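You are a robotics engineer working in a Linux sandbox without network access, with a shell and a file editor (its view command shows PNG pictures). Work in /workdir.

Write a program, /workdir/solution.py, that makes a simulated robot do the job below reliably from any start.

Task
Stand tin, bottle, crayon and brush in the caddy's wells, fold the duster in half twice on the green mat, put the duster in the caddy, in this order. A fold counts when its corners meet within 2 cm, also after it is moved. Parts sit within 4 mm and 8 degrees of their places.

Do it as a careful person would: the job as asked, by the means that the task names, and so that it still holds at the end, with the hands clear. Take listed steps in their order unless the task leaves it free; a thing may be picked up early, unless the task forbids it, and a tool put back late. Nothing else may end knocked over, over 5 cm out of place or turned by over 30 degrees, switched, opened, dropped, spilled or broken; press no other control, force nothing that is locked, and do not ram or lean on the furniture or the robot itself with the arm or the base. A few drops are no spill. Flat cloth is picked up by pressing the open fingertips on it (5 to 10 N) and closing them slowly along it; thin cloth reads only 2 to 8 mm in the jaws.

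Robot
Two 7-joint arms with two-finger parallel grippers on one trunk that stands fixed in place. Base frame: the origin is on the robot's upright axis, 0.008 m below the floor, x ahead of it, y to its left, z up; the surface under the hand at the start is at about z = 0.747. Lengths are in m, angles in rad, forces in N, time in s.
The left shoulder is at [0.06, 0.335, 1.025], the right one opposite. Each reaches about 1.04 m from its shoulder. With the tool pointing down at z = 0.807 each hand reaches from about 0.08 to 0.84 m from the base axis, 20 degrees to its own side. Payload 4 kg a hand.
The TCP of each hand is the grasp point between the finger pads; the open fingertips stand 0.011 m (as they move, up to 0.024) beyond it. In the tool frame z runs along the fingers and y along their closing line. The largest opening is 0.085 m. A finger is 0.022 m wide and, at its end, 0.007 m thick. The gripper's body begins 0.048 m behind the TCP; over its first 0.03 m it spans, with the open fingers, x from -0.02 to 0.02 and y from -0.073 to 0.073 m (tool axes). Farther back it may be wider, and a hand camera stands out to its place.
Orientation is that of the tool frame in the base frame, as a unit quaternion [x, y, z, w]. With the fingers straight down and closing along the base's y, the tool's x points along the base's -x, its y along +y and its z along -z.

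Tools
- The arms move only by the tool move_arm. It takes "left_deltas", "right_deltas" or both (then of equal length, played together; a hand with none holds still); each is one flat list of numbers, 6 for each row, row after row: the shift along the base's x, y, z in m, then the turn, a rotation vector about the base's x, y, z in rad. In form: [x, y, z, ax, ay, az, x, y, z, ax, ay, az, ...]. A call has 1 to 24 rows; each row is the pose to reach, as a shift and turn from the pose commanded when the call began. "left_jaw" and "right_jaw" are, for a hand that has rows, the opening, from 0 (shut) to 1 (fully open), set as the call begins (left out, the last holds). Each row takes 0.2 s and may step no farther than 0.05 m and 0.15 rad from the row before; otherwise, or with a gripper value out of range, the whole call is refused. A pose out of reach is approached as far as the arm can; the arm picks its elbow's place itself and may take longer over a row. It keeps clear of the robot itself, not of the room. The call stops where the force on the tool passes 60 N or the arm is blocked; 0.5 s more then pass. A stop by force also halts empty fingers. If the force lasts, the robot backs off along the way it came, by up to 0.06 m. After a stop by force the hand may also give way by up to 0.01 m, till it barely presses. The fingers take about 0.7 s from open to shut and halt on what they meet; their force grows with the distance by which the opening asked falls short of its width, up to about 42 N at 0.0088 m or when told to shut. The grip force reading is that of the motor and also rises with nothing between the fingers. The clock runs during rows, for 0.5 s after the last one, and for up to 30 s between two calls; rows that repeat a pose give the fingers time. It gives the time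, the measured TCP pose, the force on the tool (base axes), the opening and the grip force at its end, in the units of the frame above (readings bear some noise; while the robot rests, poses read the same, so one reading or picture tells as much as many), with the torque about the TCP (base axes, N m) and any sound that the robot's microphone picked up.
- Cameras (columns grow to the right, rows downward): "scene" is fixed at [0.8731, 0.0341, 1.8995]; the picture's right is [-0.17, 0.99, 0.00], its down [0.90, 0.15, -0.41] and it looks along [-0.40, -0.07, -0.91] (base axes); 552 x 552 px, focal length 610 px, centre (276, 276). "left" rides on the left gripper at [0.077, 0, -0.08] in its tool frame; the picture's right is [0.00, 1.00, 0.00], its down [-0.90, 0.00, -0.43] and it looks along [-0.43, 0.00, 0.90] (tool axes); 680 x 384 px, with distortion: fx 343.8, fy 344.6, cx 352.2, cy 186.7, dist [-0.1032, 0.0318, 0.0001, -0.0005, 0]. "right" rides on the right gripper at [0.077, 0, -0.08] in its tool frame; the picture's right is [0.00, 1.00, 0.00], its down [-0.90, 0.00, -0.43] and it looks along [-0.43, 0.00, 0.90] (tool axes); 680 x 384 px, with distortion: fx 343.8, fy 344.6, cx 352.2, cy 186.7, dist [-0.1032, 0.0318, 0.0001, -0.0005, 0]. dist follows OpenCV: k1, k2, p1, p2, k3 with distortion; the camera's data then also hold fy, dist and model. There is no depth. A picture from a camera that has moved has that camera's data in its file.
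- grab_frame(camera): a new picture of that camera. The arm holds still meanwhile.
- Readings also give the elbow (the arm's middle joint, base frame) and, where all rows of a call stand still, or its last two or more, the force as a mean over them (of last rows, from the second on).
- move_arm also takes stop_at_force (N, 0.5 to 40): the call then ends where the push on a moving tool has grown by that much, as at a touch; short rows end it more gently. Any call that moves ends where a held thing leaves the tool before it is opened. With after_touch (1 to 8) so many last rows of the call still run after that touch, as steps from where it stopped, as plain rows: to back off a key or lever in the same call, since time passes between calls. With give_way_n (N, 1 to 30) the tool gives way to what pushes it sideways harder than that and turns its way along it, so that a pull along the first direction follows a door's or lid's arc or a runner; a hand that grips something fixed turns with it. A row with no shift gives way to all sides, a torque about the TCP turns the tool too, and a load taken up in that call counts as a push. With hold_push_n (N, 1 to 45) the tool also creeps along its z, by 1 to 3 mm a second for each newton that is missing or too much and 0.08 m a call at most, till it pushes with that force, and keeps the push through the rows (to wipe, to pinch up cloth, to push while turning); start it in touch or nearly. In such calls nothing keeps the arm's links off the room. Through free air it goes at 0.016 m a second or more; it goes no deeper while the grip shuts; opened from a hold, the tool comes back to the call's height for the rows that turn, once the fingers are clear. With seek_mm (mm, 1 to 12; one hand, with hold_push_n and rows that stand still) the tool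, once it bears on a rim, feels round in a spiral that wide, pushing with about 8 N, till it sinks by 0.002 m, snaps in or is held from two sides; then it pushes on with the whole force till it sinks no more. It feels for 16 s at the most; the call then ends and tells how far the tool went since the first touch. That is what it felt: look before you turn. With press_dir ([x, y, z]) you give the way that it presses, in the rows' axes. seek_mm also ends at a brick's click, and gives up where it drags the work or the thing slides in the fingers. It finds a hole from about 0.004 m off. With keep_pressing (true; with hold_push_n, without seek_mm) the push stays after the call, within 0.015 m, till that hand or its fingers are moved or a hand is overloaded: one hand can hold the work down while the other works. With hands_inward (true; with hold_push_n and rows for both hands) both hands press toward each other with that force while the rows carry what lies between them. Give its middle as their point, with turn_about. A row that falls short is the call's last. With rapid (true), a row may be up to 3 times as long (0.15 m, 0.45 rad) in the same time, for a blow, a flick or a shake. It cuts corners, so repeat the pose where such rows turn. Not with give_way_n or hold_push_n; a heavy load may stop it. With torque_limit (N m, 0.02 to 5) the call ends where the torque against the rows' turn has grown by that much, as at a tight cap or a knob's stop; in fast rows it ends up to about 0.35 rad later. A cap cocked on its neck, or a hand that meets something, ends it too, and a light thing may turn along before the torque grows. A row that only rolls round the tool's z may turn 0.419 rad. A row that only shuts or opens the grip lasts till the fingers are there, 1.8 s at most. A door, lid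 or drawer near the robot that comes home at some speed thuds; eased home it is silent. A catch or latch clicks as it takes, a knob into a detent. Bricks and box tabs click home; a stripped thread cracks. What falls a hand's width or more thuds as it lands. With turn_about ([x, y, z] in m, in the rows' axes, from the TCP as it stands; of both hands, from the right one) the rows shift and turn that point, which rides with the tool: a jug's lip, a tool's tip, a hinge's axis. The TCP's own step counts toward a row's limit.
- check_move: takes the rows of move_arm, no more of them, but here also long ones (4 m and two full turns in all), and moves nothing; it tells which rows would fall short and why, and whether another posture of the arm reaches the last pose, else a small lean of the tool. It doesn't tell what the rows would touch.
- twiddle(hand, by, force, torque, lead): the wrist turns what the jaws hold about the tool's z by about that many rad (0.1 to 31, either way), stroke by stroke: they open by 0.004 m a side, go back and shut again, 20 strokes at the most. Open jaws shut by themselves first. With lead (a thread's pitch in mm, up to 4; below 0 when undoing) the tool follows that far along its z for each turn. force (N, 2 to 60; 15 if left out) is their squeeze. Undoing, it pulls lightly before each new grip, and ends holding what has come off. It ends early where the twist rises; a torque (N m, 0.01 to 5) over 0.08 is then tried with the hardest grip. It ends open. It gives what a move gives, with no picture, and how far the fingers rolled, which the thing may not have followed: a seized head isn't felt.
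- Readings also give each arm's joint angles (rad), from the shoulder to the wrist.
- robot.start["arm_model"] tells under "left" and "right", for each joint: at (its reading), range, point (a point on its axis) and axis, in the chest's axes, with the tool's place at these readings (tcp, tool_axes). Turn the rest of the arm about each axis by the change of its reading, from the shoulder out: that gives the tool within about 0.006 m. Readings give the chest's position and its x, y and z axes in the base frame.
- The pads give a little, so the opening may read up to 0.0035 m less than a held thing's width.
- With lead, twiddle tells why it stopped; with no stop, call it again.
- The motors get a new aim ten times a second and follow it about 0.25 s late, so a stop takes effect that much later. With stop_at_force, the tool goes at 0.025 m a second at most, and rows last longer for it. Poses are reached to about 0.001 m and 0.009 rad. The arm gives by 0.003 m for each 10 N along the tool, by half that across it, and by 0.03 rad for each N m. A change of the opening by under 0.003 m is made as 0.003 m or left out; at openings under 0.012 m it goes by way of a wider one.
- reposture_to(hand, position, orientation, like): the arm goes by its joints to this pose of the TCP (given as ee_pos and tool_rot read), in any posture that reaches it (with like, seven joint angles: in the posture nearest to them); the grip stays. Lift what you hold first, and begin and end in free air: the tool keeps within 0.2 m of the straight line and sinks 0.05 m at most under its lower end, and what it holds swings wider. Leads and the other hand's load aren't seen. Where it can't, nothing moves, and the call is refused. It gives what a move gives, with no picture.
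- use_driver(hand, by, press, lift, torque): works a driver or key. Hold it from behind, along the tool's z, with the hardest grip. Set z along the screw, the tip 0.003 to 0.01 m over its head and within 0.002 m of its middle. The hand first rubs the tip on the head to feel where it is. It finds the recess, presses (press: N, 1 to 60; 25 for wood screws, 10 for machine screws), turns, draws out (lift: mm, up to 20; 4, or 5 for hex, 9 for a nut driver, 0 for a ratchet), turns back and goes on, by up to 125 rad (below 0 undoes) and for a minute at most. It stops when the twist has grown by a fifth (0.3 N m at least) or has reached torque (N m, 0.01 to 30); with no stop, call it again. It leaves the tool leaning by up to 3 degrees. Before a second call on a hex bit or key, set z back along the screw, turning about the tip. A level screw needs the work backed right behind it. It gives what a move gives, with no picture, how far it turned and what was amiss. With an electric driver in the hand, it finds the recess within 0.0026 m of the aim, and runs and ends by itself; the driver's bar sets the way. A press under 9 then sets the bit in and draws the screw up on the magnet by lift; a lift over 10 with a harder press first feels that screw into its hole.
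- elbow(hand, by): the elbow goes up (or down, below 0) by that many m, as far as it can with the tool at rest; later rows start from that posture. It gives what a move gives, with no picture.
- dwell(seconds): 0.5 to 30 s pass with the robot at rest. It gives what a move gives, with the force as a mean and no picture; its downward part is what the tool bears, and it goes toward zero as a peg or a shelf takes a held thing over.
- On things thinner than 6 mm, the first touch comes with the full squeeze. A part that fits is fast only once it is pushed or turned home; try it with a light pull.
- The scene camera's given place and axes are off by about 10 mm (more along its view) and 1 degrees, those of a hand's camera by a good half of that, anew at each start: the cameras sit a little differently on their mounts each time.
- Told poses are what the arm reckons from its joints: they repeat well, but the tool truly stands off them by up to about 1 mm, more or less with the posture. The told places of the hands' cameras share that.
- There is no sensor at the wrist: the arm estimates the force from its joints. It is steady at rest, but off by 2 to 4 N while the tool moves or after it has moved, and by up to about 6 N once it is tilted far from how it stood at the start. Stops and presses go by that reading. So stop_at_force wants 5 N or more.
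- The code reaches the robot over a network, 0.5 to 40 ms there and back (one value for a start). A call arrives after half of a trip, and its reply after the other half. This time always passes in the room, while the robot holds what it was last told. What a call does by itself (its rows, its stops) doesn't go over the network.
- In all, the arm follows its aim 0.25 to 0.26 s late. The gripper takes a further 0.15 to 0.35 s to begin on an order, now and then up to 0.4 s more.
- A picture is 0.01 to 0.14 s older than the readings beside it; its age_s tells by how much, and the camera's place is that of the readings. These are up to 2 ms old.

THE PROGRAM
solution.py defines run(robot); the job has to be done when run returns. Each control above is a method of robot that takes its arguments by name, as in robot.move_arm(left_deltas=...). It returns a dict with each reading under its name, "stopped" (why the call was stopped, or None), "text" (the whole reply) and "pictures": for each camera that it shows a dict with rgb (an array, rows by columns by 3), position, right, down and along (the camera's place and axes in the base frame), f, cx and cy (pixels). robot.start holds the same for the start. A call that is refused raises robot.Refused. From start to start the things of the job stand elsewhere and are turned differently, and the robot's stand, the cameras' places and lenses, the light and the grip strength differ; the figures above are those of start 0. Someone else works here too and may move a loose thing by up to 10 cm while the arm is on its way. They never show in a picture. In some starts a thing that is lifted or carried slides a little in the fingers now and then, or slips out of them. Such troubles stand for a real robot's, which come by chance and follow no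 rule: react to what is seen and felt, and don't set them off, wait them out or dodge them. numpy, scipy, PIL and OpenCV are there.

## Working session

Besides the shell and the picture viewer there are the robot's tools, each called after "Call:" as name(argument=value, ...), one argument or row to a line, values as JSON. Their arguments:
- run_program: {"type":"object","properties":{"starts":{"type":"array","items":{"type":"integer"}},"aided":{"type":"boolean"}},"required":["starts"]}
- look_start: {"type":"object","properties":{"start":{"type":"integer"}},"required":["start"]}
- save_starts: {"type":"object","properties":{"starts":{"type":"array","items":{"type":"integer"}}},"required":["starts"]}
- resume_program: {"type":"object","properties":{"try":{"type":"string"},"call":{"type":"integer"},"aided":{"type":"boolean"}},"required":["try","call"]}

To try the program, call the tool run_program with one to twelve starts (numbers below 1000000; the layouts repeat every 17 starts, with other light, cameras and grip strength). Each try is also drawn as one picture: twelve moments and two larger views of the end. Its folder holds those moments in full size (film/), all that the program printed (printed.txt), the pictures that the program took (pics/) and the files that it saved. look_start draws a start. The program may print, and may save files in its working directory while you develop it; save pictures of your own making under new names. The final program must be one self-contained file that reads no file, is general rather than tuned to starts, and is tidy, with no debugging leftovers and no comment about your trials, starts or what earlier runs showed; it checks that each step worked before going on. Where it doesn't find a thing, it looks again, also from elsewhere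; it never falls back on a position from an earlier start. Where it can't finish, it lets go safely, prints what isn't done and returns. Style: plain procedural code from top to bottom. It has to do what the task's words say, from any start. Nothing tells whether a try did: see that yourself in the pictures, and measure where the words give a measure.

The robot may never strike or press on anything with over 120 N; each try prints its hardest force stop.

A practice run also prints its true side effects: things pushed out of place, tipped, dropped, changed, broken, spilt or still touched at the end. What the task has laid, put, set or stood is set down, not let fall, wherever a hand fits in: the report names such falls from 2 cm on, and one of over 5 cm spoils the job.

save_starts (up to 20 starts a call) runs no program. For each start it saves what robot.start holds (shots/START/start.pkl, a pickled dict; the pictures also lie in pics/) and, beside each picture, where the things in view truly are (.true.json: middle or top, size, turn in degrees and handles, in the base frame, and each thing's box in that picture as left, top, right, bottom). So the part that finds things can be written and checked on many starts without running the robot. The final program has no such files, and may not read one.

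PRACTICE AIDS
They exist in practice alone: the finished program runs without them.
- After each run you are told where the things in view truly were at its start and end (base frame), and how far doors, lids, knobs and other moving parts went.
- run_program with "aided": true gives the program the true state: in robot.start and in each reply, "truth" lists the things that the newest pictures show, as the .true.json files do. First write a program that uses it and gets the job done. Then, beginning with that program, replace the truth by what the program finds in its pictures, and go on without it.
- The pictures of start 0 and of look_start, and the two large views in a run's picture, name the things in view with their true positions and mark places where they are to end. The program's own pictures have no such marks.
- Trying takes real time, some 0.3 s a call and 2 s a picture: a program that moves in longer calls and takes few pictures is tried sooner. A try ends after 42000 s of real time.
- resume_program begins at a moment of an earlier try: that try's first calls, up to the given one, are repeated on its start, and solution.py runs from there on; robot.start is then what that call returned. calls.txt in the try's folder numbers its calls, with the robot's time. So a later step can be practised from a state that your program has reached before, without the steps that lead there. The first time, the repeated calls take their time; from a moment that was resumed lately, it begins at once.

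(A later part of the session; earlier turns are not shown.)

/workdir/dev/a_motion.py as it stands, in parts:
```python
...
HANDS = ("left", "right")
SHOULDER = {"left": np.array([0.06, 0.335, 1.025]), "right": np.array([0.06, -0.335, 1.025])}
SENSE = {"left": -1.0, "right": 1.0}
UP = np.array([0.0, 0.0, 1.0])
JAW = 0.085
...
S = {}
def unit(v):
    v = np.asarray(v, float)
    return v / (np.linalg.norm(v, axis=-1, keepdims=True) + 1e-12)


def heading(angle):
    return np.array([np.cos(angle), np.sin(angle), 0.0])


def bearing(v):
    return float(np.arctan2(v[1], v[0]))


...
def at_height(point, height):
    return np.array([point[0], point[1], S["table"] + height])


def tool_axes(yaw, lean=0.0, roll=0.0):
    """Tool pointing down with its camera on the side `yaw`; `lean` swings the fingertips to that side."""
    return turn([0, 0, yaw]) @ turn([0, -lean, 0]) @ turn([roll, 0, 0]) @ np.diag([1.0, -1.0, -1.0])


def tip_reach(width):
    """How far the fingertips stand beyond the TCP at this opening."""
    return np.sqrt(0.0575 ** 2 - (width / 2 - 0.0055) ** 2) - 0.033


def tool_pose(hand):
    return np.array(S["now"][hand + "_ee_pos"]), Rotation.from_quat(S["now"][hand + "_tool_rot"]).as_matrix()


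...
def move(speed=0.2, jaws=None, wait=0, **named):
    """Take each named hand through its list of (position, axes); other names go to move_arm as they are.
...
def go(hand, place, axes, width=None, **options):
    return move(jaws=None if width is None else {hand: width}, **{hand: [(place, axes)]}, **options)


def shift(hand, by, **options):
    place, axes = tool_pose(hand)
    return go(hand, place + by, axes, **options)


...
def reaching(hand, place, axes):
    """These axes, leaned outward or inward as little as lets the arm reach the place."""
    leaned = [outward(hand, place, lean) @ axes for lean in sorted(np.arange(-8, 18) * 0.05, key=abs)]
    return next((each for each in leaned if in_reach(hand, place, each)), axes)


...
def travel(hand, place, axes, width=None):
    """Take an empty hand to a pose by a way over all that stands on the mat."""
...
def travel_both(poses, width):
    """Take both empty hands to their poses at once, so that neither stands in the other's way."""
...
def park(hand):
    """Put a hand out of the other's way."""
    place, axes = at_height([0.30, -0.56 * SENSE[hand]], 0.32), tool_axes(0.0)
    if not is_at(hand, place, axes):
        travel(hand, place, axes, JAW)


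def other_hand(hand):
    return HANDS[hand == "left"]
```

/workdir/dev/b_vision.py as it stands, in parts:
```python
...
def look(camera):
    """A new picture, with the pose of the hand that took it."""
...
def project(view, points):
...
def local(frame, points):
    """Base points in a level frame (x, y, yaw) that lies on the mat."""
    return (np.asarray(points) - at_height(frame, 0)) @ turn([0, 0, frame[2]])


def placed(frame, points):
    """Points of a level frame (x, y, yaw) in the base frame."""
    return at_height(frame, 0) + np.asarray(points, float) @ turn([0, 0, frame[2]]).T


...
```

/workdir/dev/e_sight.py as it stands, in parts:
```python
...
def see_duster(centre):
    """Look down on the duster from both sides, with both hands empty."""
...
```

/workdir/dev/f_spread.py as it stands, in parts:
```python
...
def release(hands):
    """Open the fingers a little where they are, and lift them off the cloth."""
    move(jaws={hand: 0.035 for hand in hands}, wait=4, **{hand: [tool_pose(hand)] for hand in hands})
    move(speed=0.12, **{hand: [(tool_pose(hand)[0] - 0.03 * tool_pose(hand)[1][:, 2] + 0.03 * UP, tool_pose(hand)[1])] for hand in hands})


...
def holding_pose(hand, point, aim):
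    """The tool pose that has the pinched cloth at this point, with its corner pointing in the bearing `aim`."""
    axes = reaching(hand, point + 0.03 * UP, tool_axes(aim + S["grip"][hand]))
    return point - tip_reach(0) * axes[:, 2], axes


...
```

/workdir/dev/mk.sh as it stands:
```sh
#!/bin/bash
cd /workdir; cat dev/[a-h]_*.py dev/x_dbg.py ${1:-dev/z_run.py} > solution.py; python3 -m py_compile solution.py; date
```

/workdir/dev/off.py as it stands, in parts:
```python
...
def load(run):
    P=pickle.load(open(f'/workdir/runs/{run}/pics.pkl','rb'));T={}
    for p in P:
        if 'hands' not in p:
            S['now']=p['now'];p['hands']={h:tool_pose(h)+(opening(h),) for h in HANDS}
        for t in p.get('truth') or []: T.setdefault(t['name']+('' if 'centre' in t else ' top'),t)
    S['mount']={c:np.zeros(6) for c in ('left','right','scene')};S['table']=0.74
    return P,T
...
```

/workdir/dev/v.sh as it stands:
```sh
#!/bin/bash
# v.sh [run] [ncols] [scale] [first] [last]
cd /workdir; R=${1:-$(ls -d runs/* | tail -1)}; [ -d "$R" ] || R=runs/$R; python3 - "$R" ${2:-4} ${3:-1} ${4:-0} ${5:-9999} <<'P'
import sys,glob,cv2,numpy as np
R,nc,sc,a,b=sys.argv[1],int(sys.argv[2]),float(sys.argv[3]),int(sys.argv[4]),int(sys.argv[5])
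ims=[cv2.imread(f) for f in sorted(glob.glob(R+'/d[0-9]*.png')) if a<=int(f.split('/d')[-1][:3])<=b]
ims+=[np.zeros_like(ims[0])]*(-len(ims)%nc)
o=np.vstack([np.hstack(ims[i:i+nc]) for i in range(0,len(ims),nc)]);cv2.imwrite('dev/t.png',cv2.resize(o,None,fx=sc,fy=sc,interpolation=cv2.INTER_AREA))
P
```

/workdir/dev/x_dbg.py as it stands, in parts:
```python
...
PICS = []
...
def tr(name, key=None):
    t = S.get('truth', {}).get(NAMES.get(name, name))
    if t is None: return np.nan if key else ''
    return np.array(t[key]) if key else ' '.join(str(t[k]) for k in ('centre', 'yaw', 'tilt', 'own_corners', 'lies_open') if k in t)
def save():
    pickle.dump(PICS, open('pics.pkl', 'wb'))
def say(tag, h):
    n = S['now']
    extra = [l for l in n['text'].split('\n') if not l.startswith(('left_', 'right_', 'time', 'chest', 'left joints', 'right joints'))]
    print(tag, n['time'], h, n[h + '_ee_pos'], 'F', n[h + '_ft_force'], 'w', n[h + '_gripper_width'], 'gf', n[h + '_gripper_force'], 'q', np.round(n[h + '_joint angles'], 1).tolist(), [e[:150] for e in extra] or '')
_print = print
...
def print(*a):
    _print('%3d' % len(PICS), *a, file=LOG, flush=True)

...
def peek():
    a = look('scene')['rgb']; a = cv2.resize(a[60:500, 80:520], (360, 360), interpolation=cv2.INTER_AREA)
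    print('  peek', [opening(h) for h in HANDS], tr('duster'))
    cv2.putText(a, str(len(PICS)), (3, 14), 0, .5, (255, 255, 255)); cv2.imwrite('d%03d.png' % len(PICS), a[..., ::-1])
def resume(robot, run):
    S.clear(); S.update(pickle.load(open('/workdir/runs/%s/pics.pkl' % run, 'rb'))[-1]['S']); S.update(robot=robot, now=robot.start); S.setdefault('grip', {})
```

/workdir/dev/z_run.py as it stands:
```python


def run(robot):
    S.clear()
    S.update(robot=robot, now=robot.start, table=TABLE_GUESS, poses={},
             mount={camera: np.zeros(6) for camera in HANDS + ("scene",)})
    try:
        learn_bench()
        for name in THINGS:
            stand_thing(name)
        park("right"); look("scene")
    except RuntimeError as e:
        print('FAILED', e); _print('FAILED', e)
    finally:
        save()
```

```bash
cd /workdir; cat dev/d_stand.py
```

```text
# ---------------------------------------------------------------- getting to know the bench

def look_from(hand, target, distance, aside=0.0, lean=0.0):
    """A picture of the target, with the camera turned `aside` from the arm's own direction."""
    travel(hand, *viewpoint(hand, target, distance, bearing(target - SHOULDER[hand]) + aside, lean), JAW)
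    return look(hand)


def survey(hand, round_=0):
    """Pictures from high up that together show the mat; each round looks from other places."""
    park(other_hand(hand))
    places = placed(S["mat"], [[-0.14 + 0.07 * (round_ % 2), y, 0] for y in (0.15, -0.12)])
    return [look_from(hand, place, 0.46, S["mat"][2] - bearing(place - SHOULDER[hand]) + 0.4 * round_, 0.3) for place in places]


def locate_caddy(views):
    """Find the caddy in these pictures or in new ones, and then in one from right above it."""
    for round_ in range(3):
        rough = rough_caddy(views)
        for _ in range(2):
            if rough is not None:
                view = look_from("right", at_height(rough, CADDY_TOP), 0.38, 0.5 * round_, 0.3)
                frame = find_caddy(view)
                if frame is not None:
                    S["caddy"] = frame
                    return view
                rough = rough_caddy([view])
        views = survey("right", round_)
    raise RuntimeError("the caddy was not found")


def feel_table():
    """The mat's height from a light touch on the tray's floor, or None."""
    park("left")
    spot = placed(S["caddy"], TRAY + (TRAY_FLOOR + tip_reach(0) + 0.012) * UP)
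    spot -= 0.05 * heading(bearing(spot - SHOULDER["right"]))
    travel("right", spot, reaching("right", spot + 0.1 * UP, tool_axes(0.0)), 0.0)
    touched = not shift("right", -0.024 * UP, speed=0.012, stop_at_force=6)
    height = tool_pose("right")[0][2] - tip_reach(0) + 0.0005 - TRAY_FLOOR
    return height if touched and abs(height - S["table"]) < 0.008 else None


def learn_bench():
    """Find mat, caddy and things, and work out how the cameras sit on the hands."""
    move(jaws={hand: JAW for hand in HANDS}, wait=2,
         **{hand: [(np.array([0.56, -0.23 * SENSE[hand], 1.16]), tool_axes(0, 0.45))] for hand in HANDS})
    overview = [look(hand) for hand in HANDS]
    S["mat"] = find_mat(overview)
    if S["mat"] is None:
        S["mat"] = find_mat(overview + [look("scene")])
    if S["mat"] is None:
        raise RuntimeError("the green mat was not found")
    for round_ in range(3):
        park("left")
        views = [locate_caddy(overview)]
        views += [look_from("right", placed(S["caddy"], [0, y, CADDY_TOP]), 0.25, aside + 0.2 * round_)
                  for y, aside in ((0.09, -1.6), (-0.03, -0.2), (0.09, 1.1), (0.05, 2.3))]
        park("right")
        views += [look_from("left", at_height(S["caddy"], CADDY_TOP), 0.33, aside + 0.2 * round_) for aside in (1.3, 0, -1.6)]
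        frame = calibrate(views, S["caddy"])
        if frame is not None:
            break
        S["mount"] = {camera: np.zeros(6) for camera in S["mount"]}
        S["table"] = TABLE_GUESS
    else:
        raise RuntimeError("the cameras could not be checked against the caddy")
    S["caddy"] = frame
    print('cal0', S["caddy"].round(4), round(S["table"], 4))  # DBG
    frame = calibrate(views, frame, feel_table())
    S["caddy"] = S["caddy"] if frame is None else frame
    S["mat"] = find_mat(overview)
    print('cal', S["caddy"].round(4), round(S["table"], 4), S["mat"].round(3), tr('caddy'))  # DBG
    views = overview + survey("right")
    for name, thing in THINGS.items():
        S["poses"][name] = next(iter(likely_places(views[1:], thing, False)), None)
    note_duster(views)


def note_duster(views):
    """Remember where the duster lies, so that the fingers keep off it."""
    grid = level_grid(S["mat"], 0.55, 0.004, 0.008)
    on_mat = (np.abs(local(S["mat"], grid)[..., :2]) < MAT_HALF).all(-1)
    patch = largest_patch(ndimage.binary_opening((colour_map(views, "yellow", grid)[0] > 0.7) & on_mat, np.ones((2, 2))))
    heights = np.minimum(ndimage.distance_transform_edt(patch) * 0.006, 0.05)
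    S["heap"] = (grid + heights[..., None] * UP)[::2, ::2][patch[::2, ::2]]


# ---------------------------------------------------------------- standing the things in their wells

def well_place(name, height):
    return placed(S["caddy"], [THINGS[name]["well"], WELL_ROW, height])


def obstacles(name):
    """Points on the other things, the caddy and the duster."""
    points = [body(THINGS[other], pose) for other, pose in S["poses"].items() if other != name and pose is not None]
    caddy = [outline(*CADDY_HALF, 0, z, 0.008)[0] for z in (0.01, CADDY_TOP - 0.002)]
    caddy += [[[x, y, CADDY_TOP - 0.002] for x in np.linspace(-0.11, 0.11, 23) for y in (0.078, 0.1, 0.125)]]
    return np.vstack(points + [placed(S["caddy"], np.vstack(caddy)), S["heap"]])


def clearance(place, axes, width, points):
    """How far the gripper and its camera stay from these points."""
    tip, inner = tip_reach(width), width / 2
    own = (points - place) @ axes
    own[:, 1] = np.abs(own[:, 1])
    boxes = np.array([[[-0.011, inner - 0.008, tip - 0.016], [0.011, inner + 0.010, tip]],
                      [[-0.012, inner - 0.008, tip - 0.036], [0.012, inner + 0.018, tip - 0.016]],
                      [[-0.02, 0.0, -0.08], [0.02, max(inner + 0.034, 0.062), tip - 0.05]],
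                      [[-0.02, inner, tip - 0.05], [0.02, inner + 0.034, tip - 0.036]],
                      [[-0.047, 0.0, -0.3], [0.047, 0.064, -0.07]],
                      [[0.04, 0.0, -0.18], [0.11, 0.04, -0.068]]])[:, :, None]
    return np.linalg.norm(np.maximum(np.maximum(boxes[:, 0] - own, own - boxes[:, 1]), 0), axis=-1).min()


def grips(thing, pose, lean):
    """The tool poses with this lean that hold the thing by two opposite sides, as (place, axes, width)."""
    top, radius = thing["profile"][-1][0], max(row[1] for row in thing["profile"])
    upright = abs(pose[1][2, 2]) > 0.7
    if any(thing["core"]):
        yaws = bearing(pose[1][:, 0]) + np.pi / 2 * np.array([0, 1, 2, 3] if upright else [1, 3])
    else:
        yaws = np.arange(24) * np.pi / 12 if upright else bearing(pose[1][:, 2]) + np.array([0, np.pi])
    for yaw in yaws:
        axes = tool_axes(yaw, lean)
        width = 2 * (radius + np.abs(axes[:, 1] @ pose[1])[:2] @ thing["core"])
        dip = 0.011 * abs(np.sin(lean))
        if top > 0.04:
            spot, beyond = pose[0] + 0.039 * pose[1][:, 2], 0.010
        else:
            spot, beyond = pose[0] + (0.0205 + dip * upright) * pose[1][:, 2], 0.0045
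        lowest = body(thing, pose)[:, 2].min() + 0.0015
        spot[2] += max(0, lowest - (spot[2] - beyond * np.cos(lean) - dip))
        yield spot + (beyond - tip_reach(width)) * axes[:, 2], axes, width


def merit(hand, place, axes, width, points):
    """How good a tool pose is for taking or leaving a thing; below 0 it can't be used."""
    if not (in_reach(hand, place, axes) and in_reach(hand, place + 0.09 * UP, axes)):
        return -1.0
    room = min(clearance(place - back * axes[:, 2], axes, width, points) for back in (0, 0.02, 0.05))
    twist = abs(arm_angles(hand, place, axes)[3])
    return 1 + min(room, 0.012) / 0.004 - 0.03 * twist ** 2 - 0.6 * (twist > 2.4)


def plan_carry(hand, name, pose, goal, tips=(0.0,), yaws=np.arange(24) * np.pi / 12):
    """The best way to take the thing and leave its lowest middle at the goal, tipped by one of `tips`.

    Gives (merit, tool pose that takes it, width, tool pose that leaves it), or None."""
    thing, points, best = THINGS[name], obstacles(name), None
    for tip in tips:
        for lean in ((0, 0.15, 0.3, 0.45, 0.6) if tip == 0 else (-0.4, -0.55)):
            for place, axes, width in grips(thing, pose, lean):
                taking = merit(hand, place, axes, width + 0.02, points) - abs(lean)
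                tipped = turn(tip * axes[:, 1])
                if taking < 0 or best and taking + 4 < best[0] or tip and (tipped @ pose[1])[2, 2] < pose[1][2, 2] + 0.9:
                    continue
                for yaw in yaws:
                    spin = turn([0, 0, yaw - bearing((tipped @ pose[1])[:, 0])]) @ tipped
                    hanging = (body(thing, pose) - place) @ spin.T
                    end = goal - np.r_[(spin @ (middle_of(thing, pose) - place))[:2], hanging[:, 2].min()]
                    leaving = merit(hand, end, spin @ axes, width + 0.012, points[points[:, 2] > goal[2] + 0.014])
                    if leaving > 0 and (best is None or taking + leaving > best[0]):
                        best = (taking + leaving, (place, axes), width, (end, spin @ axes))
    return best


def free_places(name, near):
    """Places on the mat in both hands' reach with room round them, the nearest first."""
    places = level_grid([0.48, 0.0], 0.2, 0.04, 0).reshape(-1, 3)
    places = places[(np.abs(local(S["mat"], places)[:, :2]) < MAT_HALF - 0.06).all(1) & (ground(places) == 0)]
    room = np.linalg.norm((places[:, None] - obstacles(name))[..., :2], axis=-1).min(1)
    return places[np.argsort(0.1 * np.linalg.norm(places - near, axis=1) - np.minimum(room, 0.10))]


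def plan_step(name, pose):
    """The next carry that brings the thing nearer to standing in its well, as (hand, plan, whether it ends in the well)."""
    thing = THINGS[name]
    if pose[1][2, 2] > 0.7:
        yaws = S["caddy"][2] + np.pi / 2 + (np.array([0, np.pi]) if any(thing["core"]) else np.arange(24) * np.pi / 12)
        for hand in HANDS[::-1]:
            plan = plan_carry(hand, name, pose, well_place(name, WELL_FLOOR), yaws=yaws)
            if plan:
                return hand, plan, True
    goals = free_places(name, pose[0])[:2]
    for tip in (np.pi / 2, 0.0):
        yaws = np.arange(24) * np.pi / 12 if tip else np.arange(-2, 3) * 0.25 - np.pi / 2
        plans = [(hand, plan_carry(hand, name, pose, goal, (tip,), yaws), False) for hand in HANDS for goal in goals]
        if any(each[1] for each in plans):
            return max((each for each in plans if each[1]), key=lambda each: each[1][0])
    raise RuntimeError(f"the {name} is out of reach")


def look_at_thing(name, near, aside=-1.1):
    hand = "right" if np.linalg.norm((near - SHOULDER["right"])[:2]) < 0.85 else "left"
    park(other_hand(hand))
    return look_from(hand, at_height(near, 0.03), 0.22, aside)


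def locate_thing(name):
    """The thing's pose from a close look; where it is not as last seen, search the whole mat for it."""
    thing, last = THINGS[name], S["poses"][name]
    if last is not None:
        view = look_at_thing(name, middle_of(thing, last))
        pose = spot_thing(view, thing, middle_of(thing, last))
        if pose:
            return pose
    for round_ in range(3):
        views = survey(HANDS[round_ != 1], round_)
        note_duster(views)
        for fallen in (False, True):
            for guess in likely_places(views, thing, fallen):
                near = middle_of(thing, guess)
                view = look_at_thing(name, near, (-1.1, 1.1, 0.0)[round_])
                pose = spot_thing(view, thing, near)
                if pose:
                    return pose
    raise RuntimeError(f"the {name} was not found")


def take_thing(hand, name, grip, width):
    """Close the fingers on the thing, unless it is no longer where it was seen."""
    thing, (place, axes) = THINGS[name], grip
    clear = body(thing, S["poses"][name])[:, 2].max() + 0.04 - place[2]
    if not travel(hand, place - clear / -axes[2, 2] * axes[:, 2], axes, width + 0.02):
        return False
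    for final in (False, True):
        rating, pose = rate_thing(look(hand), thing, S["poses"][name])
        off = pose[0] - S["poses"][name][0]
        print('   take', round(rating, 2), (off * 1000).round(1), (1000 * (middle_of(thing, pose) - tr(name, 'centre'))).round(1))  # DBG
        if rating < 0.15 or np.linalg.norm(off) > 0.005:
            return False
        S["poses"][name], place = pose, place + off
        if not final and not go(hand, place, axes, speed=0.025, stop_at_force=10, wait=1):
            return False
    set_jaw(hand, width - 0.007)
    return abs(opening(hand) - width) < 0.004


def in_hand(hand, held):
    """The pose of a thing that lies at `held` in the tool's frame."""
    place, axes = tool_pose(hand)
    return place + axes @ held[0], axes @ held[1]


def in_tool(hand, pose):
    place, axes = tool_pose(hand)
    return (pose[0] - place) @ axes, axes.T @ pose[1]


def seen_in_hand(view, hand, thing, held):
    """Where the thing shows in the fingers, which let it slide down and turn a little between them; None if it doesn't."""
    (foot, axes), across = in_hand(hand, held), tool_pose(hand)[1][:, 1]
    level = unit(np.cross(UP, across))
    frame = np.column_stack([level, across, np.cross(level, across)])
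    fits = []
    for slide in (0.0, -0.004, 0.004, 0.008, 0.012, 0.016, 0.02, 0.024):
        pose, share = fit_thing(view, thing, (foot + slide * frame[:, 2], axes),
                                np.array([0.0005, 0.0003, 0.002, 0.004, 0.02, 0.015]), frame, (6, 3, 2.5))
        fits.append((share - 2 * abs(slide) - 0.5 * np.linalg.norm(pose[1][:, 2] - axes[:, 2]), pose))
        if share > 0.92:
            break
    share, pose = max(fits, key=lambda fit: fit[0])
    print('   in hand', round(share, 2), len(fits), (1000 * (in_tool(hand, pose)[0] - held[0])).round(1), np.degrees(Rotation.from_matrix(in_tool(hand, pose)[1] @ held[1].T).as_rotvec()).round(1))  # DBG
    return in_tool(hand, pose) if share > 0.5 else None


def lower_thing(hand, held, height):
    """Lower the held thing till it bears, and give the height of its foot then."""
    shift(hand, (S["table"] + height - 0.004 - in_hand(hand, held)[0][2]) * UP, speed=0.012, stop_at_force=6)
    return in_hand(hand, held)[0][2] - S["table"]


def insert_thing(hand, name, held, width, first_sight):
    """Line the held thing up with its well and lower it in. Tells whether it went down to the well's floor."""
    thing = THINGS[name]
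    for attempt in range(4):
        view = look(hand)
        frame, share = fit_caddy(view, S["caddy"], 8)
        print('   caddy', round(share, 2), (1000 * (frame - S["caddy"])).round(1))  # DBG
        sight = seen_in_hand(view, hand, thing, held)
        if share < 0.4 or abs(opening(hand) - width) > 0.004:
            return False
        S["caddy"] = frame
        if sight and (first_sight is None or np.linalg.norm(body(thing, sight) - body(thing, first_sight), axis=1).max() > 0.0012):
            held = first_sight = sight
        foot, axes = in_hand(hand, held)
        print('   held err', (1000 * (middle_of(thing, (foot, axes)) - tr(name, 'centre'))).round(1), 'tilt', np.degrees(np.arccos(min(1, axes[2, 2]))).round(1), tr(name, 'tilt'))  # DBG
        spin = turn(np.cross(axes[:, 2], UP))
        if any(thing["core"]):
            spin = turn([0, 0, wrap(frame[2] + np.pi / 2 - bearing((spin @ axes)[:, 0]), np.pi)]) @ spin
        axes = spin @ tool_pose(hand)[1]
        settle(hand, well_place(name, CADDY_TOP + 0.003) - axes @ held[0], axes)
        height = lower_thing(hand, held, WELL_FLOOR)
        print('   lowered', round(height, 4))  # DBG
        if height > CADDY_TOP + 0.002:
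            foot, axes = in_hand(hand, held)
            held, height = in_tool(hand, (at_height(foot, CADDY_TOP), axes)), CADDY_TOP
        elif height > WELL_FLOOR + 0.005 and attempt > 0:
            shift(hand, 0.0, wait=5, hold_push_n=6, seek_mm=3 + attempt, press_dir=[0, 0, -1])
            height = in_hand(hand, held)[0][2] - S["table"]
            say('   seek %.4f' % height, hand)  # DBG
        if height < WELL_FLOOR + 0.005:
            return True
        shift(hand, (CADDY_TOP + 0.006 - height) * UP, speed=0.05, wait=1)
    return False


def passing_height(thing, held, width, mark, points):
    """The least height of the TCP at which the hand and the held thing pass over these points at a waymark."""
    place, axes = pose_at(mark)
    camera = [[0.11, y, -0.068] for y in (-0.04, 0.04)]
    hull = np.vstack([body(thing, held), camera] + finger_parts(width)) @ axes.T
    gaps = np.linalg.norm((points - place)[:, :2], axis=1)[:, None] - np.linalg.norm(hull[:, :2], axis=1)
    return 0.013 + (points[:, 2:] - hull[:, 2])[gaps < 0.018].max(initial=S["table"] - hull[:, 2].min())


def carry_thing(hand, name, held, end, above):
    """Carry the held thing to `above` over the tool pose `end`, by a low way that bends round what is tall."""
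    points = obstacles(name)
    first, last = waymarks(hand, [end])
    parts = np.linspace(0, 1, 3 + int(max(np.linalg.norm((last - first)[:3]) / 0.016, np.linalg.norm((last - first)[3:]) / 0.1)))
    side = np.r_[heading(bearing(last - first) + np.pi / 2), np.zeros(4)]
    ways = [first + np.outer(parts, last - first) + np.outer(np.sin(np.pi * parts), bow * side) for bow in (0, -0.05, 0.05, -0.1, 0.1)]
    costs = []
    for way in ways:
        needed = np.array([passing_height(THINGS[name], held, opening(hand), mark, points) for mark in way])
        needed[[0, -1]] = np.maximum(needed[[0, -1]], [first[2] + 0.01, last[2] + above])
        way[:, 2] = (needed - 0.6 * np.linalg.norm(way[:, None, :2] - way[:, :2], axis=-1)).max(1)
        length = np.linalg.norm(np.diff(way[:, :3], axis=0), axis=1).sum()
        usable = (np.abs(local(S["mat"], way[:, :3])[:, :2]) < MAT_HALF - 0.04).all() and all(in_reach(hand, *pose_at(mark)) for mark in way)
        costs.append(length * (way[:, 2].mean() - min(first[2], last[2])) + (not usable) * (1 + (way is not ways[0])))
    way = ways[np.argmin(costs)]
    return move(speed=0.12, wait=1, **{hand: [pose_at(mark) for mark in way]})


def let_go(hand, width):
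    """Open the fingers a little and draw them back."""
    set_jaw(hand, width + 0.012, wait=3)
    shift(hand, -0.055 * tool_pose(hand)[1][:, 2] + 0.01 * UP, speed=0.1)


def check_caddy(target):
    """A close picture of this place on the caddy (in its own frame), which is looked for anew if it has moved."""
    park("left")
    for _ in range(3):
        view = look_from("right", placed(S["caddy"], target), 0.26, -0.6)
        frame, share = fit_caddy(view, S["caddy"], 14)
        if share > 0.55:
            S["caddy"] = frame
            return view
        locate_caddy([view])
    raise RuntimeError("the caddy was lost from sight")


def is_seated(view, name):
    """Whether the picture shows the thing standing on the floor of its well."""
    thing = dict(THINGS[name], sunk=CADDY_TOP - WELL_FLOOR)
    home = (well_place(name, WELL_FLOOR), turn([0, 0, S["caddy"][2] + np.pi / 2]))
    pose, share = fit_thing(view, thing, home, np.array([0.001, 0.001, 0.0003, 0.01, 0.01, 0.02]), reaches=(4, 2.5, 2.5))
    score = likeness(view, thing, pose[0][None], pose[1])[0][0]
    top = pose[0] + (shape(thing)[0][-1][0] * [0.6, 0.6, 1]) @ pose[1].T
    coloured = sample(colours(view)[thing["profile"][-1][2]], project(view, top)).mean()
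    print('   seated?', name, round(share, 2), round(score, 2), round(coloured, 2), (1000 * (pose[0] - home[0])).round(1), tr(name))  # DBG
    seated = share > 0.6 and score > 0.12 and coloured > 0.4 and np.linalg.norm(pose[0] - home[0]) < 0.0045 and pose[1][2, 2] > np.cos(0.14)
    if seated:
        S["poses"][name] = pose
    return seated


def stand_thing(name):
    """Stand one thing in its well; one that has fallen is first stood up on the mat."""
    thing = THINGS[name]
    for _ in range(10):
        pose = S["poses"][name] = locate_thing(name)
        hand, (_, grip, width, end), to_well = plan_step(name, pose)
        print(name, S["now"]["time"], hand, to_well, 'merit', round(_, 2), 'lean', np.linalg.norm(split_turn(grip[1])[1]).round(2), 'yaws', round(split_turn(grip[1])[0], 2), round(split_turn(end[1])[0], 2))  # DBG
        park(other_hand(hand))
        if not take_thing(hand, name, grip, width):
            let_go(hand, width + 0.008)
            continue
        grip, held = tool_pose(hand), in_tool(hand, S["poses"][name])
        squared = turn(np.cross(held[1][:, 2], unit(held[1][:, 2] * [1, 0, 1]))) @ held[1]
        held = (middle_of(thing, held) * [1, 0, 1] - middle_of(thing, (0, squared)), squared)
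        sight = seen_in_hand(look(hand), hand, thing, held)
        arrived = carry_thing(hand, name, held, end, CADDY_TOP - WELL_FLOOR + 0.015)
        done = arrived and to_well and insert_thing(hand, name, held, width, sight)
        if not done and opening(hand) > width - 0.005:
            if to_well or not arrived:
                spare = free_places(name, grip[0])[0] - np.r_[middle_of(thing, pose)[:2], body(thing, pose)[:, 2].min()]
                end = (grip[0] + spare, grip[1])
                carry_thing(hand, name, held, end, 0.015)
            go(hand, end[0] + 0.02 * UP, end[1], speed=0.08)
            shift(hand, -0.026 * UP, speed=0.012, stop_at_force=6)
        S["poses"][name] = in_hand(hand, held)
        let_go(hand, width)
        if to_well and is_seated(check_caddy([thing["well"] / 2, WELL_ROW - 0.02, CADDY_TOP]), name):
            return
    raise RuntimeError(f"the {name} would not go into its well")
```

View /workdir/start0/pics/000_scene.png

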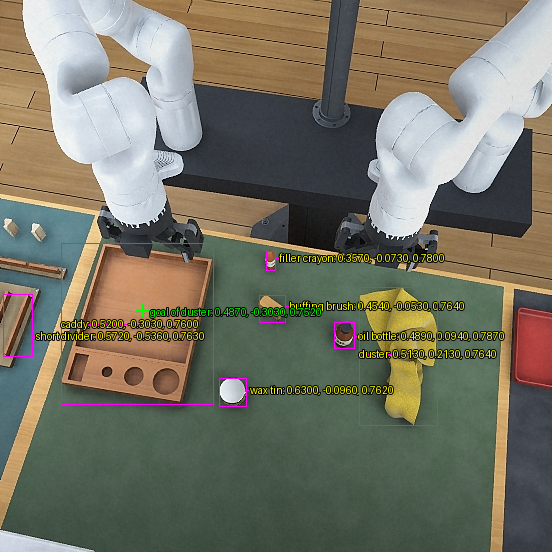

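```bash
cd /workdir; ls runs shots | head -60; python3 - <<'P'
import json,glob
for s in range(17):
    for f in glob.glob(f'shots/{s}/pics/*scene*.true.json'):
        t=json.load(open(f))
        t=t if isinstance(t,list) else t.get('things',t)
        for e in t:
            if e['name']=='duster': print(s,{k:v for k,v in e.items() if k not in('name','box')})
P
cat dev/off.py; dev/v.sh 013_start10 4 1
```

```text
runs:
002_start0
003_start0
004_start0
005_start0
006_start0
007_start0
008_start0
008_start11
008_start12
008_start14
008_start4
008_start7
009_start11
009_start12
009_start14
009_start5
010_start1
010_start11
010_start14
010_start2
010_start3
010_start6
011_start1
011_start10
011_start11
011_start2
011_start4
011_start7
011_start8
011_start9
012_start10
013_start10
014_start10
015_start10

shots:
0
1
10
11
12
13
14
15
16
2
3
4
5
6
7
8
9
0 {'centre': [0.513, 0.213, 0.764], 'corners': [[0.362, 0.199, 0.759], [0.391, 0.116, 0.748], [0.615, 0.186, 0.775], [0.633, 0.247, 0.749]], 'top_z': 0.802, 'own_corners': [[0.633, 0.247, 0.749], [0.535, 0.224, 0.748], [0.391, 0.116, 0.748], [0.512, 0.274, 0.748]], 'lies_open': 0.25}
1 {'centre': [0.501, 0.246, 0.767], 'corners': [[0.383, 0.228, 0.777], [0.428, 0.105, 0.748], [0.604, 0.267, 0.763], [0.6, 0.312, 0.75]], 'top_z': 0.806, 'own_corners': [[0.6, 0.312, 0.75], [0.522, 0.251, 0.748], [0.428, 0.105, 0.748], [0.507, 0.301, 0.75]], 'lies_open': 0.25}
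2 {'centre': [0.52, 0.252, 0.756], 'corners': [[0.368, 0.249, 0.748], [0.391, 0.161, 0.738], [0.626, 0.23, 0.766], [0.632, 0.278, 0.738]], 'top_z': 0.799, 'own_corners': [[0.632, 0.278, 0.738], [0.528, 0.262, 0.738], [0.391, 0.161, 0.738], [0.537, 0.309, 0.74]], 'lies_open': 0.26}
3 {'centre': [0.537, 0.18, 0.754], 'corners': [[0.443, 0.213, 0.783], [0.451, 0.102, 0.735], [0.631, 0.154, 0.761], [0.644, 0.217, 0.735]], 'top_z': 0.791, 'own_corners': [[0.644, 0.217, 0.735], [0.554, 0.187, 0.735], [0.489, 0.108, 0.739], [0.551, 0.218, 0.745]], 'lies_open': 0.2}
4 {'centre': [0.47, 0.297, 0.762], 'corners': [[0.348, 0.329, 0.782], [0.363, 0.205, 0.744], [0.574, 0.263, 0.75], [0.595, 0.311, 0.747]], 'top_z': 0.806, 'own_corners': [[0.595, 0.311, 0.747], [0.495, 0.295, 0.744], [0.363, 0.205, 0.744], [0.486, 0.342, 0.744]], 'lies_open': 0.25}
5 {'centre': [0.574, 0.148, 0.753], 'corners': [[0.458, 0.175, 0.764], [0.468, 0.046, 0.736], [0.685, 0.128, 0.74], [0.695, 0.167, 0.739]], 'top_z': 0.787, 'own_corners': [[0.695, 0.167, 0.739], [0.602, 0.155, 0.736], [0.468, 0.046, 0.736], [0.599, 0.199, 0.736]], 'lies_open': 0.25}
6 {'centre': [0.602, 0.101, 0.765], 'corners': [[0.496, 0.142, 0.767], [0.485, 0.022, 0.758], [0.7, 0.08, 0.76], [0.708, 0.139, 0.747]], 'top_z': 0.804, 'own_corners': [[0.708, 0.139, 0.747], [0.63, 0.099, 0.745], [0.484, 0.029, 0.745], [0.631, 0.167, 0.745]], 'lies_open': 0.24}
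7 {'centre': [0.603, 0.074, 0.752], 'corners': [[0.456, 0.07, 0.755], [0.505, -0.026, 0.734], [0.73, 0.086, 0.762], [0.723, 0.096, 0.734]], 'top_z': 0.794, 'own_corners': [[0.723, 0.096, 0.734], [0.628, 0.071, 0.734], [0.505, -0.026, 0.734], [0.583, 0.154, 0.734]], 'lies_open': 0.25}
8 {'centre': [0.57, 0.241, 0.765], 'corners': [[0.444, 0.164, 0.746], [0.515, 0.105, 0.746], [0.682, 0.257, 0.776], [0.655, 0.319, 0.747]], 'top_z': 0.808, 'own_corners': [[0.655, 0.319, 0.747], [0.579, 0.268, 0.746], [0.515, 0.105, 0.746], [0.53, 0.306, 0.746]], 'lies_open': 0.26}
9 {'centre': [0.494, 0.223, 0.75], 'corners': [[0.359, 0.153, 0.751], [0.417, 0.109, 0.735], [0.597, 0.289, 0.748], [0.59, 0.293, 0.735]], 'top_z': 0.79, 'own_corners': [[0.59, 0.293, 0.735], [0.486, 0.231, 0.735], [0.417, 0.109, 0.735], [0.555, 0.178, 0.735]], 'lies_open': 0.26}
10 {'centre': [0.505, 0.291, 0.766], 'corners': [[0.366, 0.312, 0.77], [0.404, 0.207, 0.748], [0.605, 0.256, 0.761], [0.625, 0.296, 0.749]], 'top_z': 0.805, 'own_corners': [[0.625, 0.296, 0.749], [0.527, 0.296, 0.748], [0.404, 0.207, 0.748], [0.499, 0.366, 0.748]], 'lies_open': 0.24}
11 {'centre': [0.468, 0.251, 0.762], 'corners': [[0.325, 0.218, 0.765], [0.387, 0.123, 0.744], [0.588, 0.301, 0.761], [0.587, 0.304, 0.746]], 'top_z': 0.809, 'own_corners': [[0.587, 0.304, 0.746], [0.49, 0.256, 0.744], [0.387, 0.123, 0.744], [0.452, 0.325, 0.744]], 'lies_open': 0.28}
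12 {'centre': [0.473, 0.398, 0.765], 'corners': [[0.333, 0.364, 0.757], [0.38, 0.27, 0.744], [0.584, 0.449, 0.77], [0.573, 0.458, 0.744]], 'top_z': 0.811, 'own_corners': [[0.573, 0.458, 0.744], [0.492, 0.406, 0.744], [0.38, 0.27, 0.744], [0.473, 0.454, 0.744]], 'lies_open': 0.27}
13 {'centre': [0.546, 0.145, 0.752], 'corners': [[0.434, 0.181, 0.739], [0.415, 0.086, 0.744], [0.635, 0.107, 0.733], [0.671, 0.151, 0.734]], 'top_z': 0.795, 'own_corners': [[0.671, 0.151, 0.734], [0.571, 0.143, 0.732], [0.419, 0.109, 0.732], [0.585, 0.189, 0.737]], 'lies_open': 0.24}
14 {'centre': [0.573, 0.192, 0.755], 'corners': [[0.425, 0.168, 0.741], [0.451, 0.108, 0.736], [0.682, 0.173, 0.739], [0.699, 0.209, 0.737]], 'top_z': 0.797, 'own_corners': [[0.699, 0.209, 0.737], [0.6, 0.187, 0.736], [0.451, 0.108, 0.736], [0.581, 0.237, 0.773]], 'lies_open': 0.19}
15 {'centre': [0.596, 0.168, 0.759], 'corners': [[0.447, 0.153, 0.742], [0.72, 0.118, 0.762], [0.713, 0.137, 0.742], [0.461, 0.231, 0.757]], 'top_z': 0.807, 'own_corners': [[0.713, 0.137, 0.742], [0.615, 0.157, 0.742], [0.447, 0.153, 0.742], [0.62, 0.241, 0.742]], 'lies_open': 0.27}
16 {'centre': [0.457, 0.343, 0.768], 'corners': [[0.335, 0.338, 0.787], [0.397, 0.232, 0.748], [0.583, 0.358, 0.751], [0.452, 0.401, 0.774]], 'top_z': 0.805, 'own_corners': [[0.583, 0.358, 0.751], [0.483, 0.352, 0.747], [0.397, 0.232, 0.748], [0.466, 0.396, 0.775]], 'lies_open': 0.24}
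import pickle,glob,time,sys,os
for f in sorted(glob.glob('/workdir/dev/[a-h]_*.py')): exec(compile(open(f).read(),f,'exec'))
np.set_printoptions(precision=4,suppress=True,linewidth=170)
NAMES={'tin':'wax tin','bottle':'oil bottle','crayon':'filler crayon','brush':'buffing brush'}
def load(run):
    P=pickle.load(open(f'/workdir/runs/{run}/pics.pkl','rb'));T={}
    for p in P:
        if 'hands' not in p:
            S['now']=p['now'];p['hands']={h:tool_pose(h)+(opening(h),) for h in HANDS}
        for t in p.get('truth') or []: T.setdefault(t['name']+('' if 'centre' in t else ' top'),t)
    S['mount']={c:np.zeros(6) for c in ('left','right','scene')};S['table']=0.74
    return P,T
def dots(a,px,c=(0,255,255),k=1):
    for u,v in np.reshape(px,(-1,2)): cv2.circle(a,(int(round((u+.5)*k-.5)),int(round((v+.5)*k-.5))),1,c,-1)
def tile(ims,nc,out='/workdir/dev/t.png',sc=1):
    H=max(a.shape[0] for a in ims);W=max(a.shape[1] for a in ims);nr=-(-len(ims)//nc);o=np.zeros((H*nr,W*nc,3),np.uint8)
    for i,a in enumerate(ims): o[i//nc*H:i//nc*H+a.shape[0],i%nc*W:i%nc*W+a.shape[1]]=a
    if sc!=1:o=cv2.resize(o,None,fx=sc,fy=sc,interpolation=cv2.INTER_AREA)
    cv2.imwrite(out,o[:,:,::-1])
def tr(*a): return np.nan
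```

View /workdir/dev/t.png

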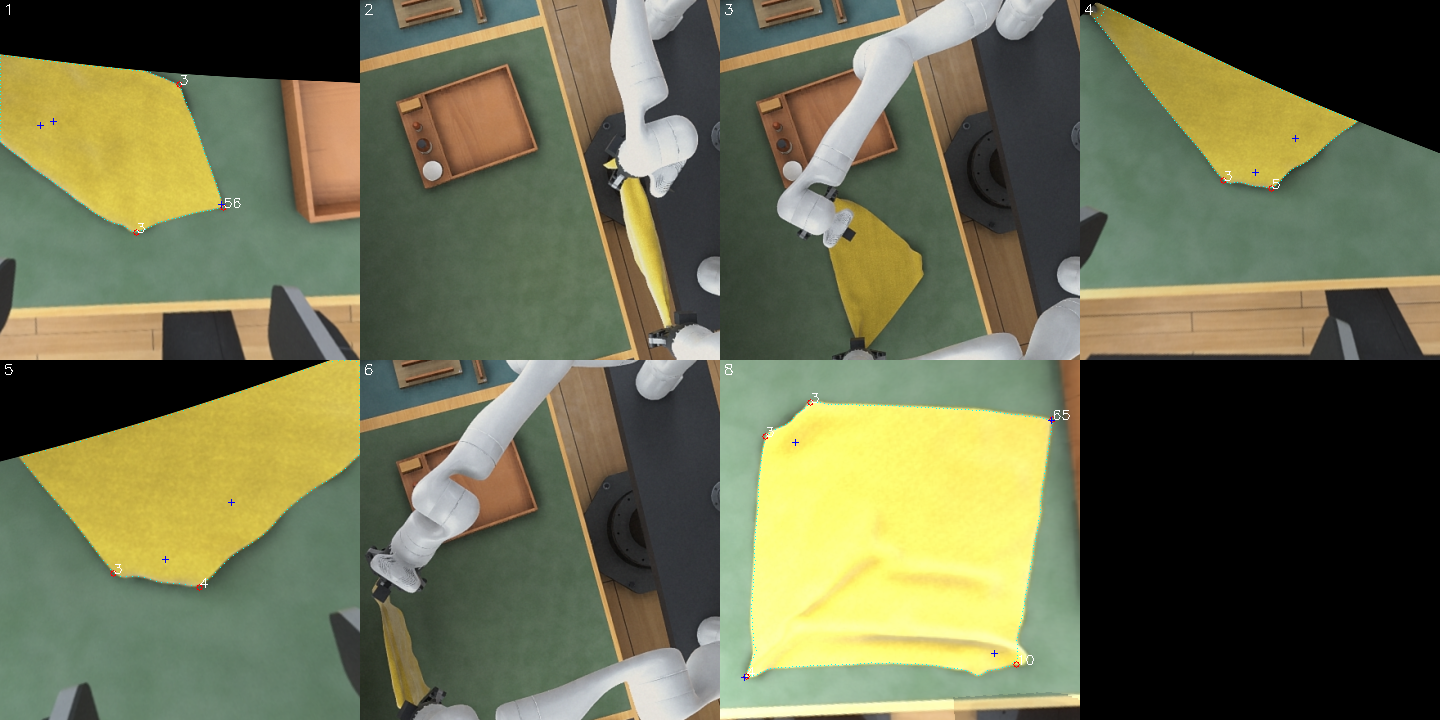

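```bash
cd /workdir; cat > dev/y1.py <<'P'


def corners_now(tag):
    peek(); c = tr('duster', 'own_corners')
    print(tag, 'sides', np.linalg.norm(c - np.roll(c, -1, 0), axis=1).round(3))
def snap(hand, p, half=0.06):
    v = look(hand); c = project(v, p); r = int(half * v['f'] / np.linalg.norm(p - v['position']))
    a = cv2.getRectSubPix(v['rgb'], (2 * r, 2 * r), (float(c[0]), float(c[1]))); a = cv2.resize(a, (360, 360), interpolation=cv2.INTER_CUBIC)
    cv2.putText(a, str(len(PICS)), (3, 14), 0, .5, (255, 255, 255)); cv2.imwrite('d%03d.png' % len(PICS), a[..., ::-1])
def run(robot):
    resume(robot, '013_start10')
    try:
        W = S["work"]; u = heading(W[2])
        base = {h: tool_pose(h) for h in HANDS}
        aims = {"left": W[2] + 0.5 * np.pi, "right": W[2] - 0.5 * np.pi}
        def path(pts, **k):
            return move(**{h: [holding_pose(h, at_height(base[h][0] + a * u, z), aims[h]) for a, z in pts] for h in HANDS}, **k)
        L = 0.27
        path([(0.1, 0.2), (0.15, 0.31), (-0.03, 0.31)], speed=0.15, wait=3); corners_now('hang')
        aims = {"left": W[2] + 0.25 * np.pi, "right": W[2] - 0.25 * np.pi}
        path([(0.07, L - 0.015), (0.15, L - 0.06), (0.30, 0.03), (0.33, 0.008)], speed=0.12, wait=1); corners_now('shallow')
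        release(HANDS)
        s = see_duster(placed(W, [0.05, 0, 0]))
        oc = tr('duster', 'own_corners')
        for k in (1, 3):
            hand = 'left' if local(W, oc[k])[1] > 0 else 'right'
            park(other_hand(hand))
            for aside in (-1.2, 0.4, 2.0):
                yaw = bearing(oc[k] - SHOULDER[hand]) + aside
                place = at_height(oc[k], 0.05) - 0.03 * heading(yaw)
                travel(hand, place, reaching(hand, place, tool_axes(yaw)), JAW); snap(hand, oc[k])
    except RuntimeError as e:
        print('FAILED', e); _print('FAILED', e)
    finally:
        save()
P
dev/mk.sh dev/y1.py
```

```text
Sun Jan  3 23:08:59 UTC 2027
```

Call:
resume_program(
  try="013_start10",
  call=153,
  aided=true,
)

```text
start 10: the program ran to its end; ended at 350 s after 36 calls; force stops 0; side effects: none; picture: runs/016_start10/film.png
truly, at the start (base frame, m): caddy middle [0.585, -0.165, 0.76], turned -83.0 degrees; wax tin middle [0.332, 0.008, 0.762], turned -15.0 degrees; oil bottle middle [0.459, 0.056, 0.787], turned -118.0 degrees; filler crayon middle [0.383, -0.185, 0.78], turned -121.0 degrees; buffing brush middle [0.551, 0.037, 0.764], turned -135.0 degrees; duster middle [0.505, 0.291, 0.766], its own corners [[0.625, 0.296, 0.749], [0.527, 0.296, 0.748], [0.404, 0.207, 0.748], [0.499, 0.366, 0.748]], 24% lying open; green mat top [0.661, 0.054, 0.747], turned 92.0 degrees; caddy top [0.552, -0.169, 0.752], turned 97.0 degrees; scrap tray middle [0.427, 0.535, 0.758], turned -88.0 degrees; short divider middle [0.617, -0.463, 0.763], turned -88.0 degrees; drawer pull middle [0.419, -0.501, 0.768], turned -88.0 degrees; short divider middle [0.619, -0.505, 0.763], turned -88.0 degrees; long divider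 middle [0.495, -0.523, 0.763], turned -88.0 degrees
truly, at the end (base frame, m): caddy middle [0.585, -0.165, 0.76], turned -83.0 degrees; wax tin middle [0.689, -0.072, 0.774], turned -37.0 degrees; oil bottle middle [0.696, -0.134, 0.799], turned -110.0 degrees; filler crayon middle [0.702, -0.184, 0.792], turned -83.0 degrees; buffing brush middle [0.71, -0.241, 0.776], turned 6.0 degrees; duster middle [0.637, 0.164, 0.753], its own corners [[0.524, -0.013, 0.748], [0.726, 0.057, 0.752], [0.715, 0.329, 0.748], [0.495, 0.292, 0.77]], 69% lying open; green mat top [0.661, 0.054, 0.747], turned 92.0 degrees; caddy top [0.552, -0.169, 0.752], turned 97.0 degrees; scrap tray middle [0.427, 0.535, 0.758], turned -88.0 degrees; drawer pull middle [0.421, -0.561, 0.768], turned -88.0 degrees; drawer pull middle [0.419, -0.501, 0.768], turned -88.0 degrees; long divider middle [0.495, -0.523, 0.763], turned -88.0 degrees; drawer end middle [0.409, -0.772, 0.775], turned -88.0 degrees; drawer side middle [0.621, -0.548, 0.775], turned -88.0 degrees; drawer side middle [0.623, -0.593, 0.775], turned -88.0 degrees; short divider middle [0.619, -0.505, 0.763], turned -88.0 degrees
```

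```bash
cd /workdir; R=$(ls -d runs/* | tail -1); cat $R/log.txt | cut -c1-250; dev/v.sh "" 5 1
```

```text
  1   peek [0.002, 0.002] [0.37, 0.148, 0.951] [[0.389, -0.009, 0.809], [0.364, 0.026, 1.046], [0.336, 0.318, 1.059], [0.342, 0.275, 0.811]] 0.16
  1 hang sides [0.241 0.294 0.252 0.288]
  2   peek [0.002, 0.002] [0.635, 0.163, 0.752] [[0.523, -0.013, 0.748], [0.732, 0.052, 0.753], [0.721, 0.335, 0.757], [0.494, 0.291, 0.77]] 0.68
  2 shallow sides [0.219 0.283 0.232 0.306]
  4       corner [ 0.524 -0.014] r 0.76 [89.5  0.3  2.5  1.7] [0.17 0.22] d 1
  4   duster area 0.0694 [0.637, 0.164, 0.753] [[0.524, -0.013, 0.748], [0.726, 0.057, 0.752], [0.715, 0.329, 0.748], [0.495, 0.292, 0.77]] 0.69
```

View /workdir/dev/t.png

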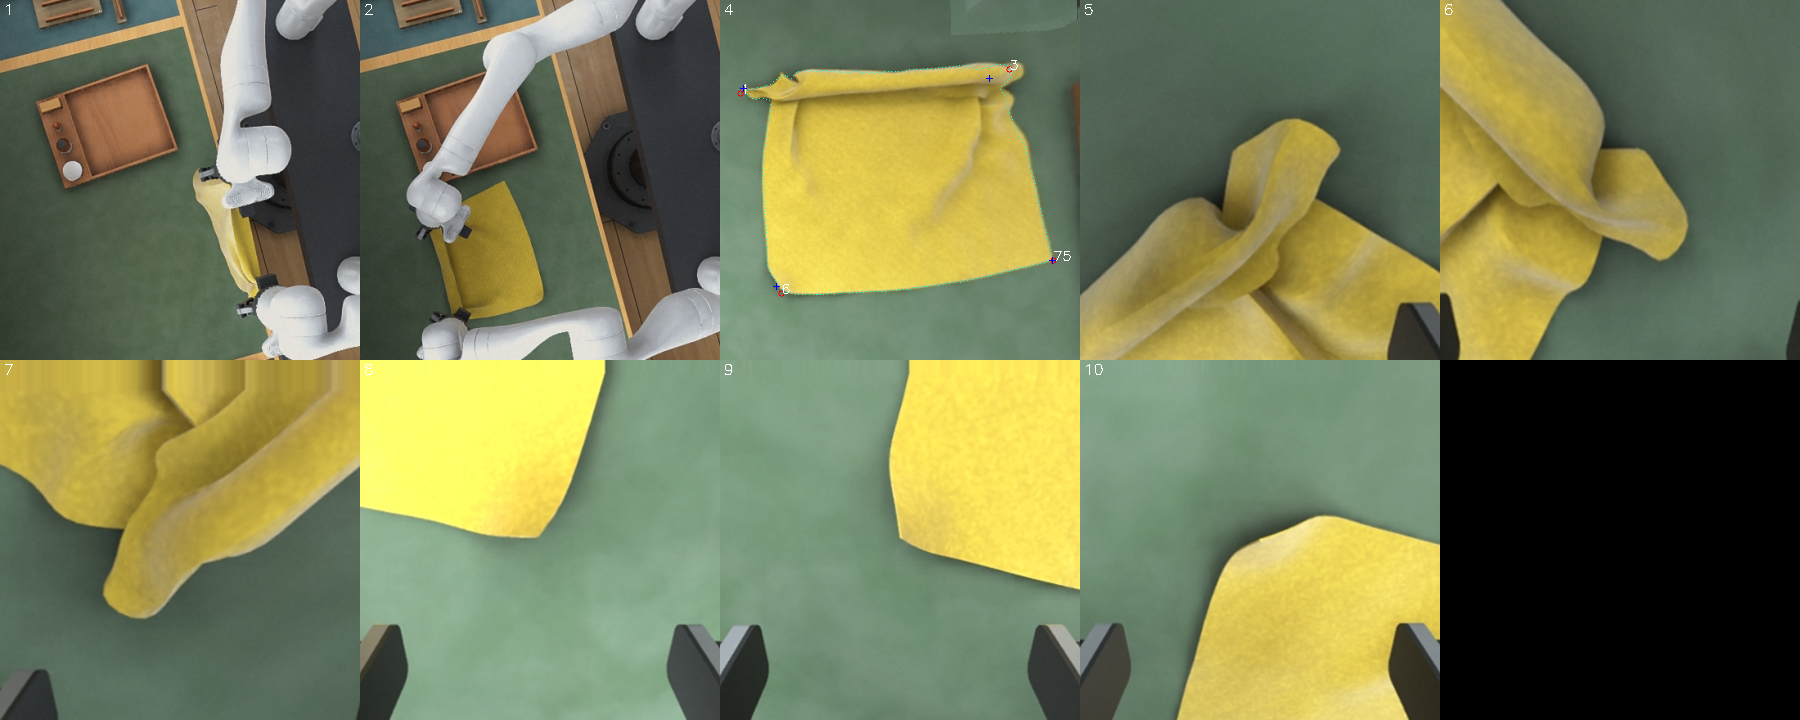

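```bash
cd /workdir; tail -2 runs/016_start10/calls.txt | cut -c1-200; python3 - <<'P'
s=open('/workdir/dev/y1.py').read()
i=s.index('def run(robot)')
open('/workdir/dev/x_dbg.py','a').write(s[2:i])
P
cat > dev/y1.py <<'P'


def touch_pose(hand, spot, yaw, height):
    axes = reaching(hand, at_height(spot, 0.06), tool_axes(yaw))
    return at_height(spot, height + 0.011 * abs(axes[2, 0]) + 0.007 * abs(axes[2, 1])) - tip_reach(0) * axes[:, 2], axes
def run(robot):
    resume(robot, '016_start10')
    try:
        W = S["work"]; u = heading(W[2]); v = heading(W[2] + np.pi / 2)
        s = see_duster(placed(W, [0.1, 0, 0])); c = s["line"].mean(0)
        oc = tr('duster', 'own_corners')
        for hand, ks in (("left", (3, 2)), ("right", (1,))):
            hold = other_hand(hand); yaws = {h: W[2] - SENSE[h] * np.pi / 2 for h in HANDS}
            spot = c + SENSE[hand] * 0.08 * v - 0.05 * u
            travel_both({hold: touch_pose(hold, spot, yaws[hold], 0.1), hand: touch_pose(hand, c - SENSE[hand] * 0.1 * v, yaws[hand], 0.1)}, 0.0)
            go(hold, *touch_pose(hold, spot, yaws[hold], 0.004), speed=0.1)
            shift(hold, 0.0, wait=5, hold_push_n=14, keep_pressing=True, press_dir=[0, 0, -1]); say('hold', hold)
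            for k in ks:
                end = at_height(oc[k], 0); d = unit(end - at_height(c, 0))
                start = end - 0.08 * d
                move(speed=0.15, **{hand: [touch_pose(hand, start, yaws[hand], z) for z in (0.04, 0.004)]})
                shift(hand, 0.0, wait=2, hold_push_n=4, press_dir=[0, 0, -1]); say('touch', hand)
                for j in range(3):
                    shift(hand, 0.045 * d, speed=0.05, hold_push_n=4, press_dir=[0, 0, -1]); say('stroke', hand); snap(hand, tool_pose(hand)[0], 0.09)
                    print(tr('duster'))
                shift(hand, 0.04 * UP)
            shift(hold, 0.04 * UP)
            see_duster(c)
    except RuntimeError as e:
        print('FAILED', e); _print('FAILED', e)
    finally:
        save()
P
dev/mk.sh dev/y1.py
```

```text
188 350.1 s move_arm
189 350.1 s grab_frame
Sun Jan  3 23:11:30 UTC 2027
```

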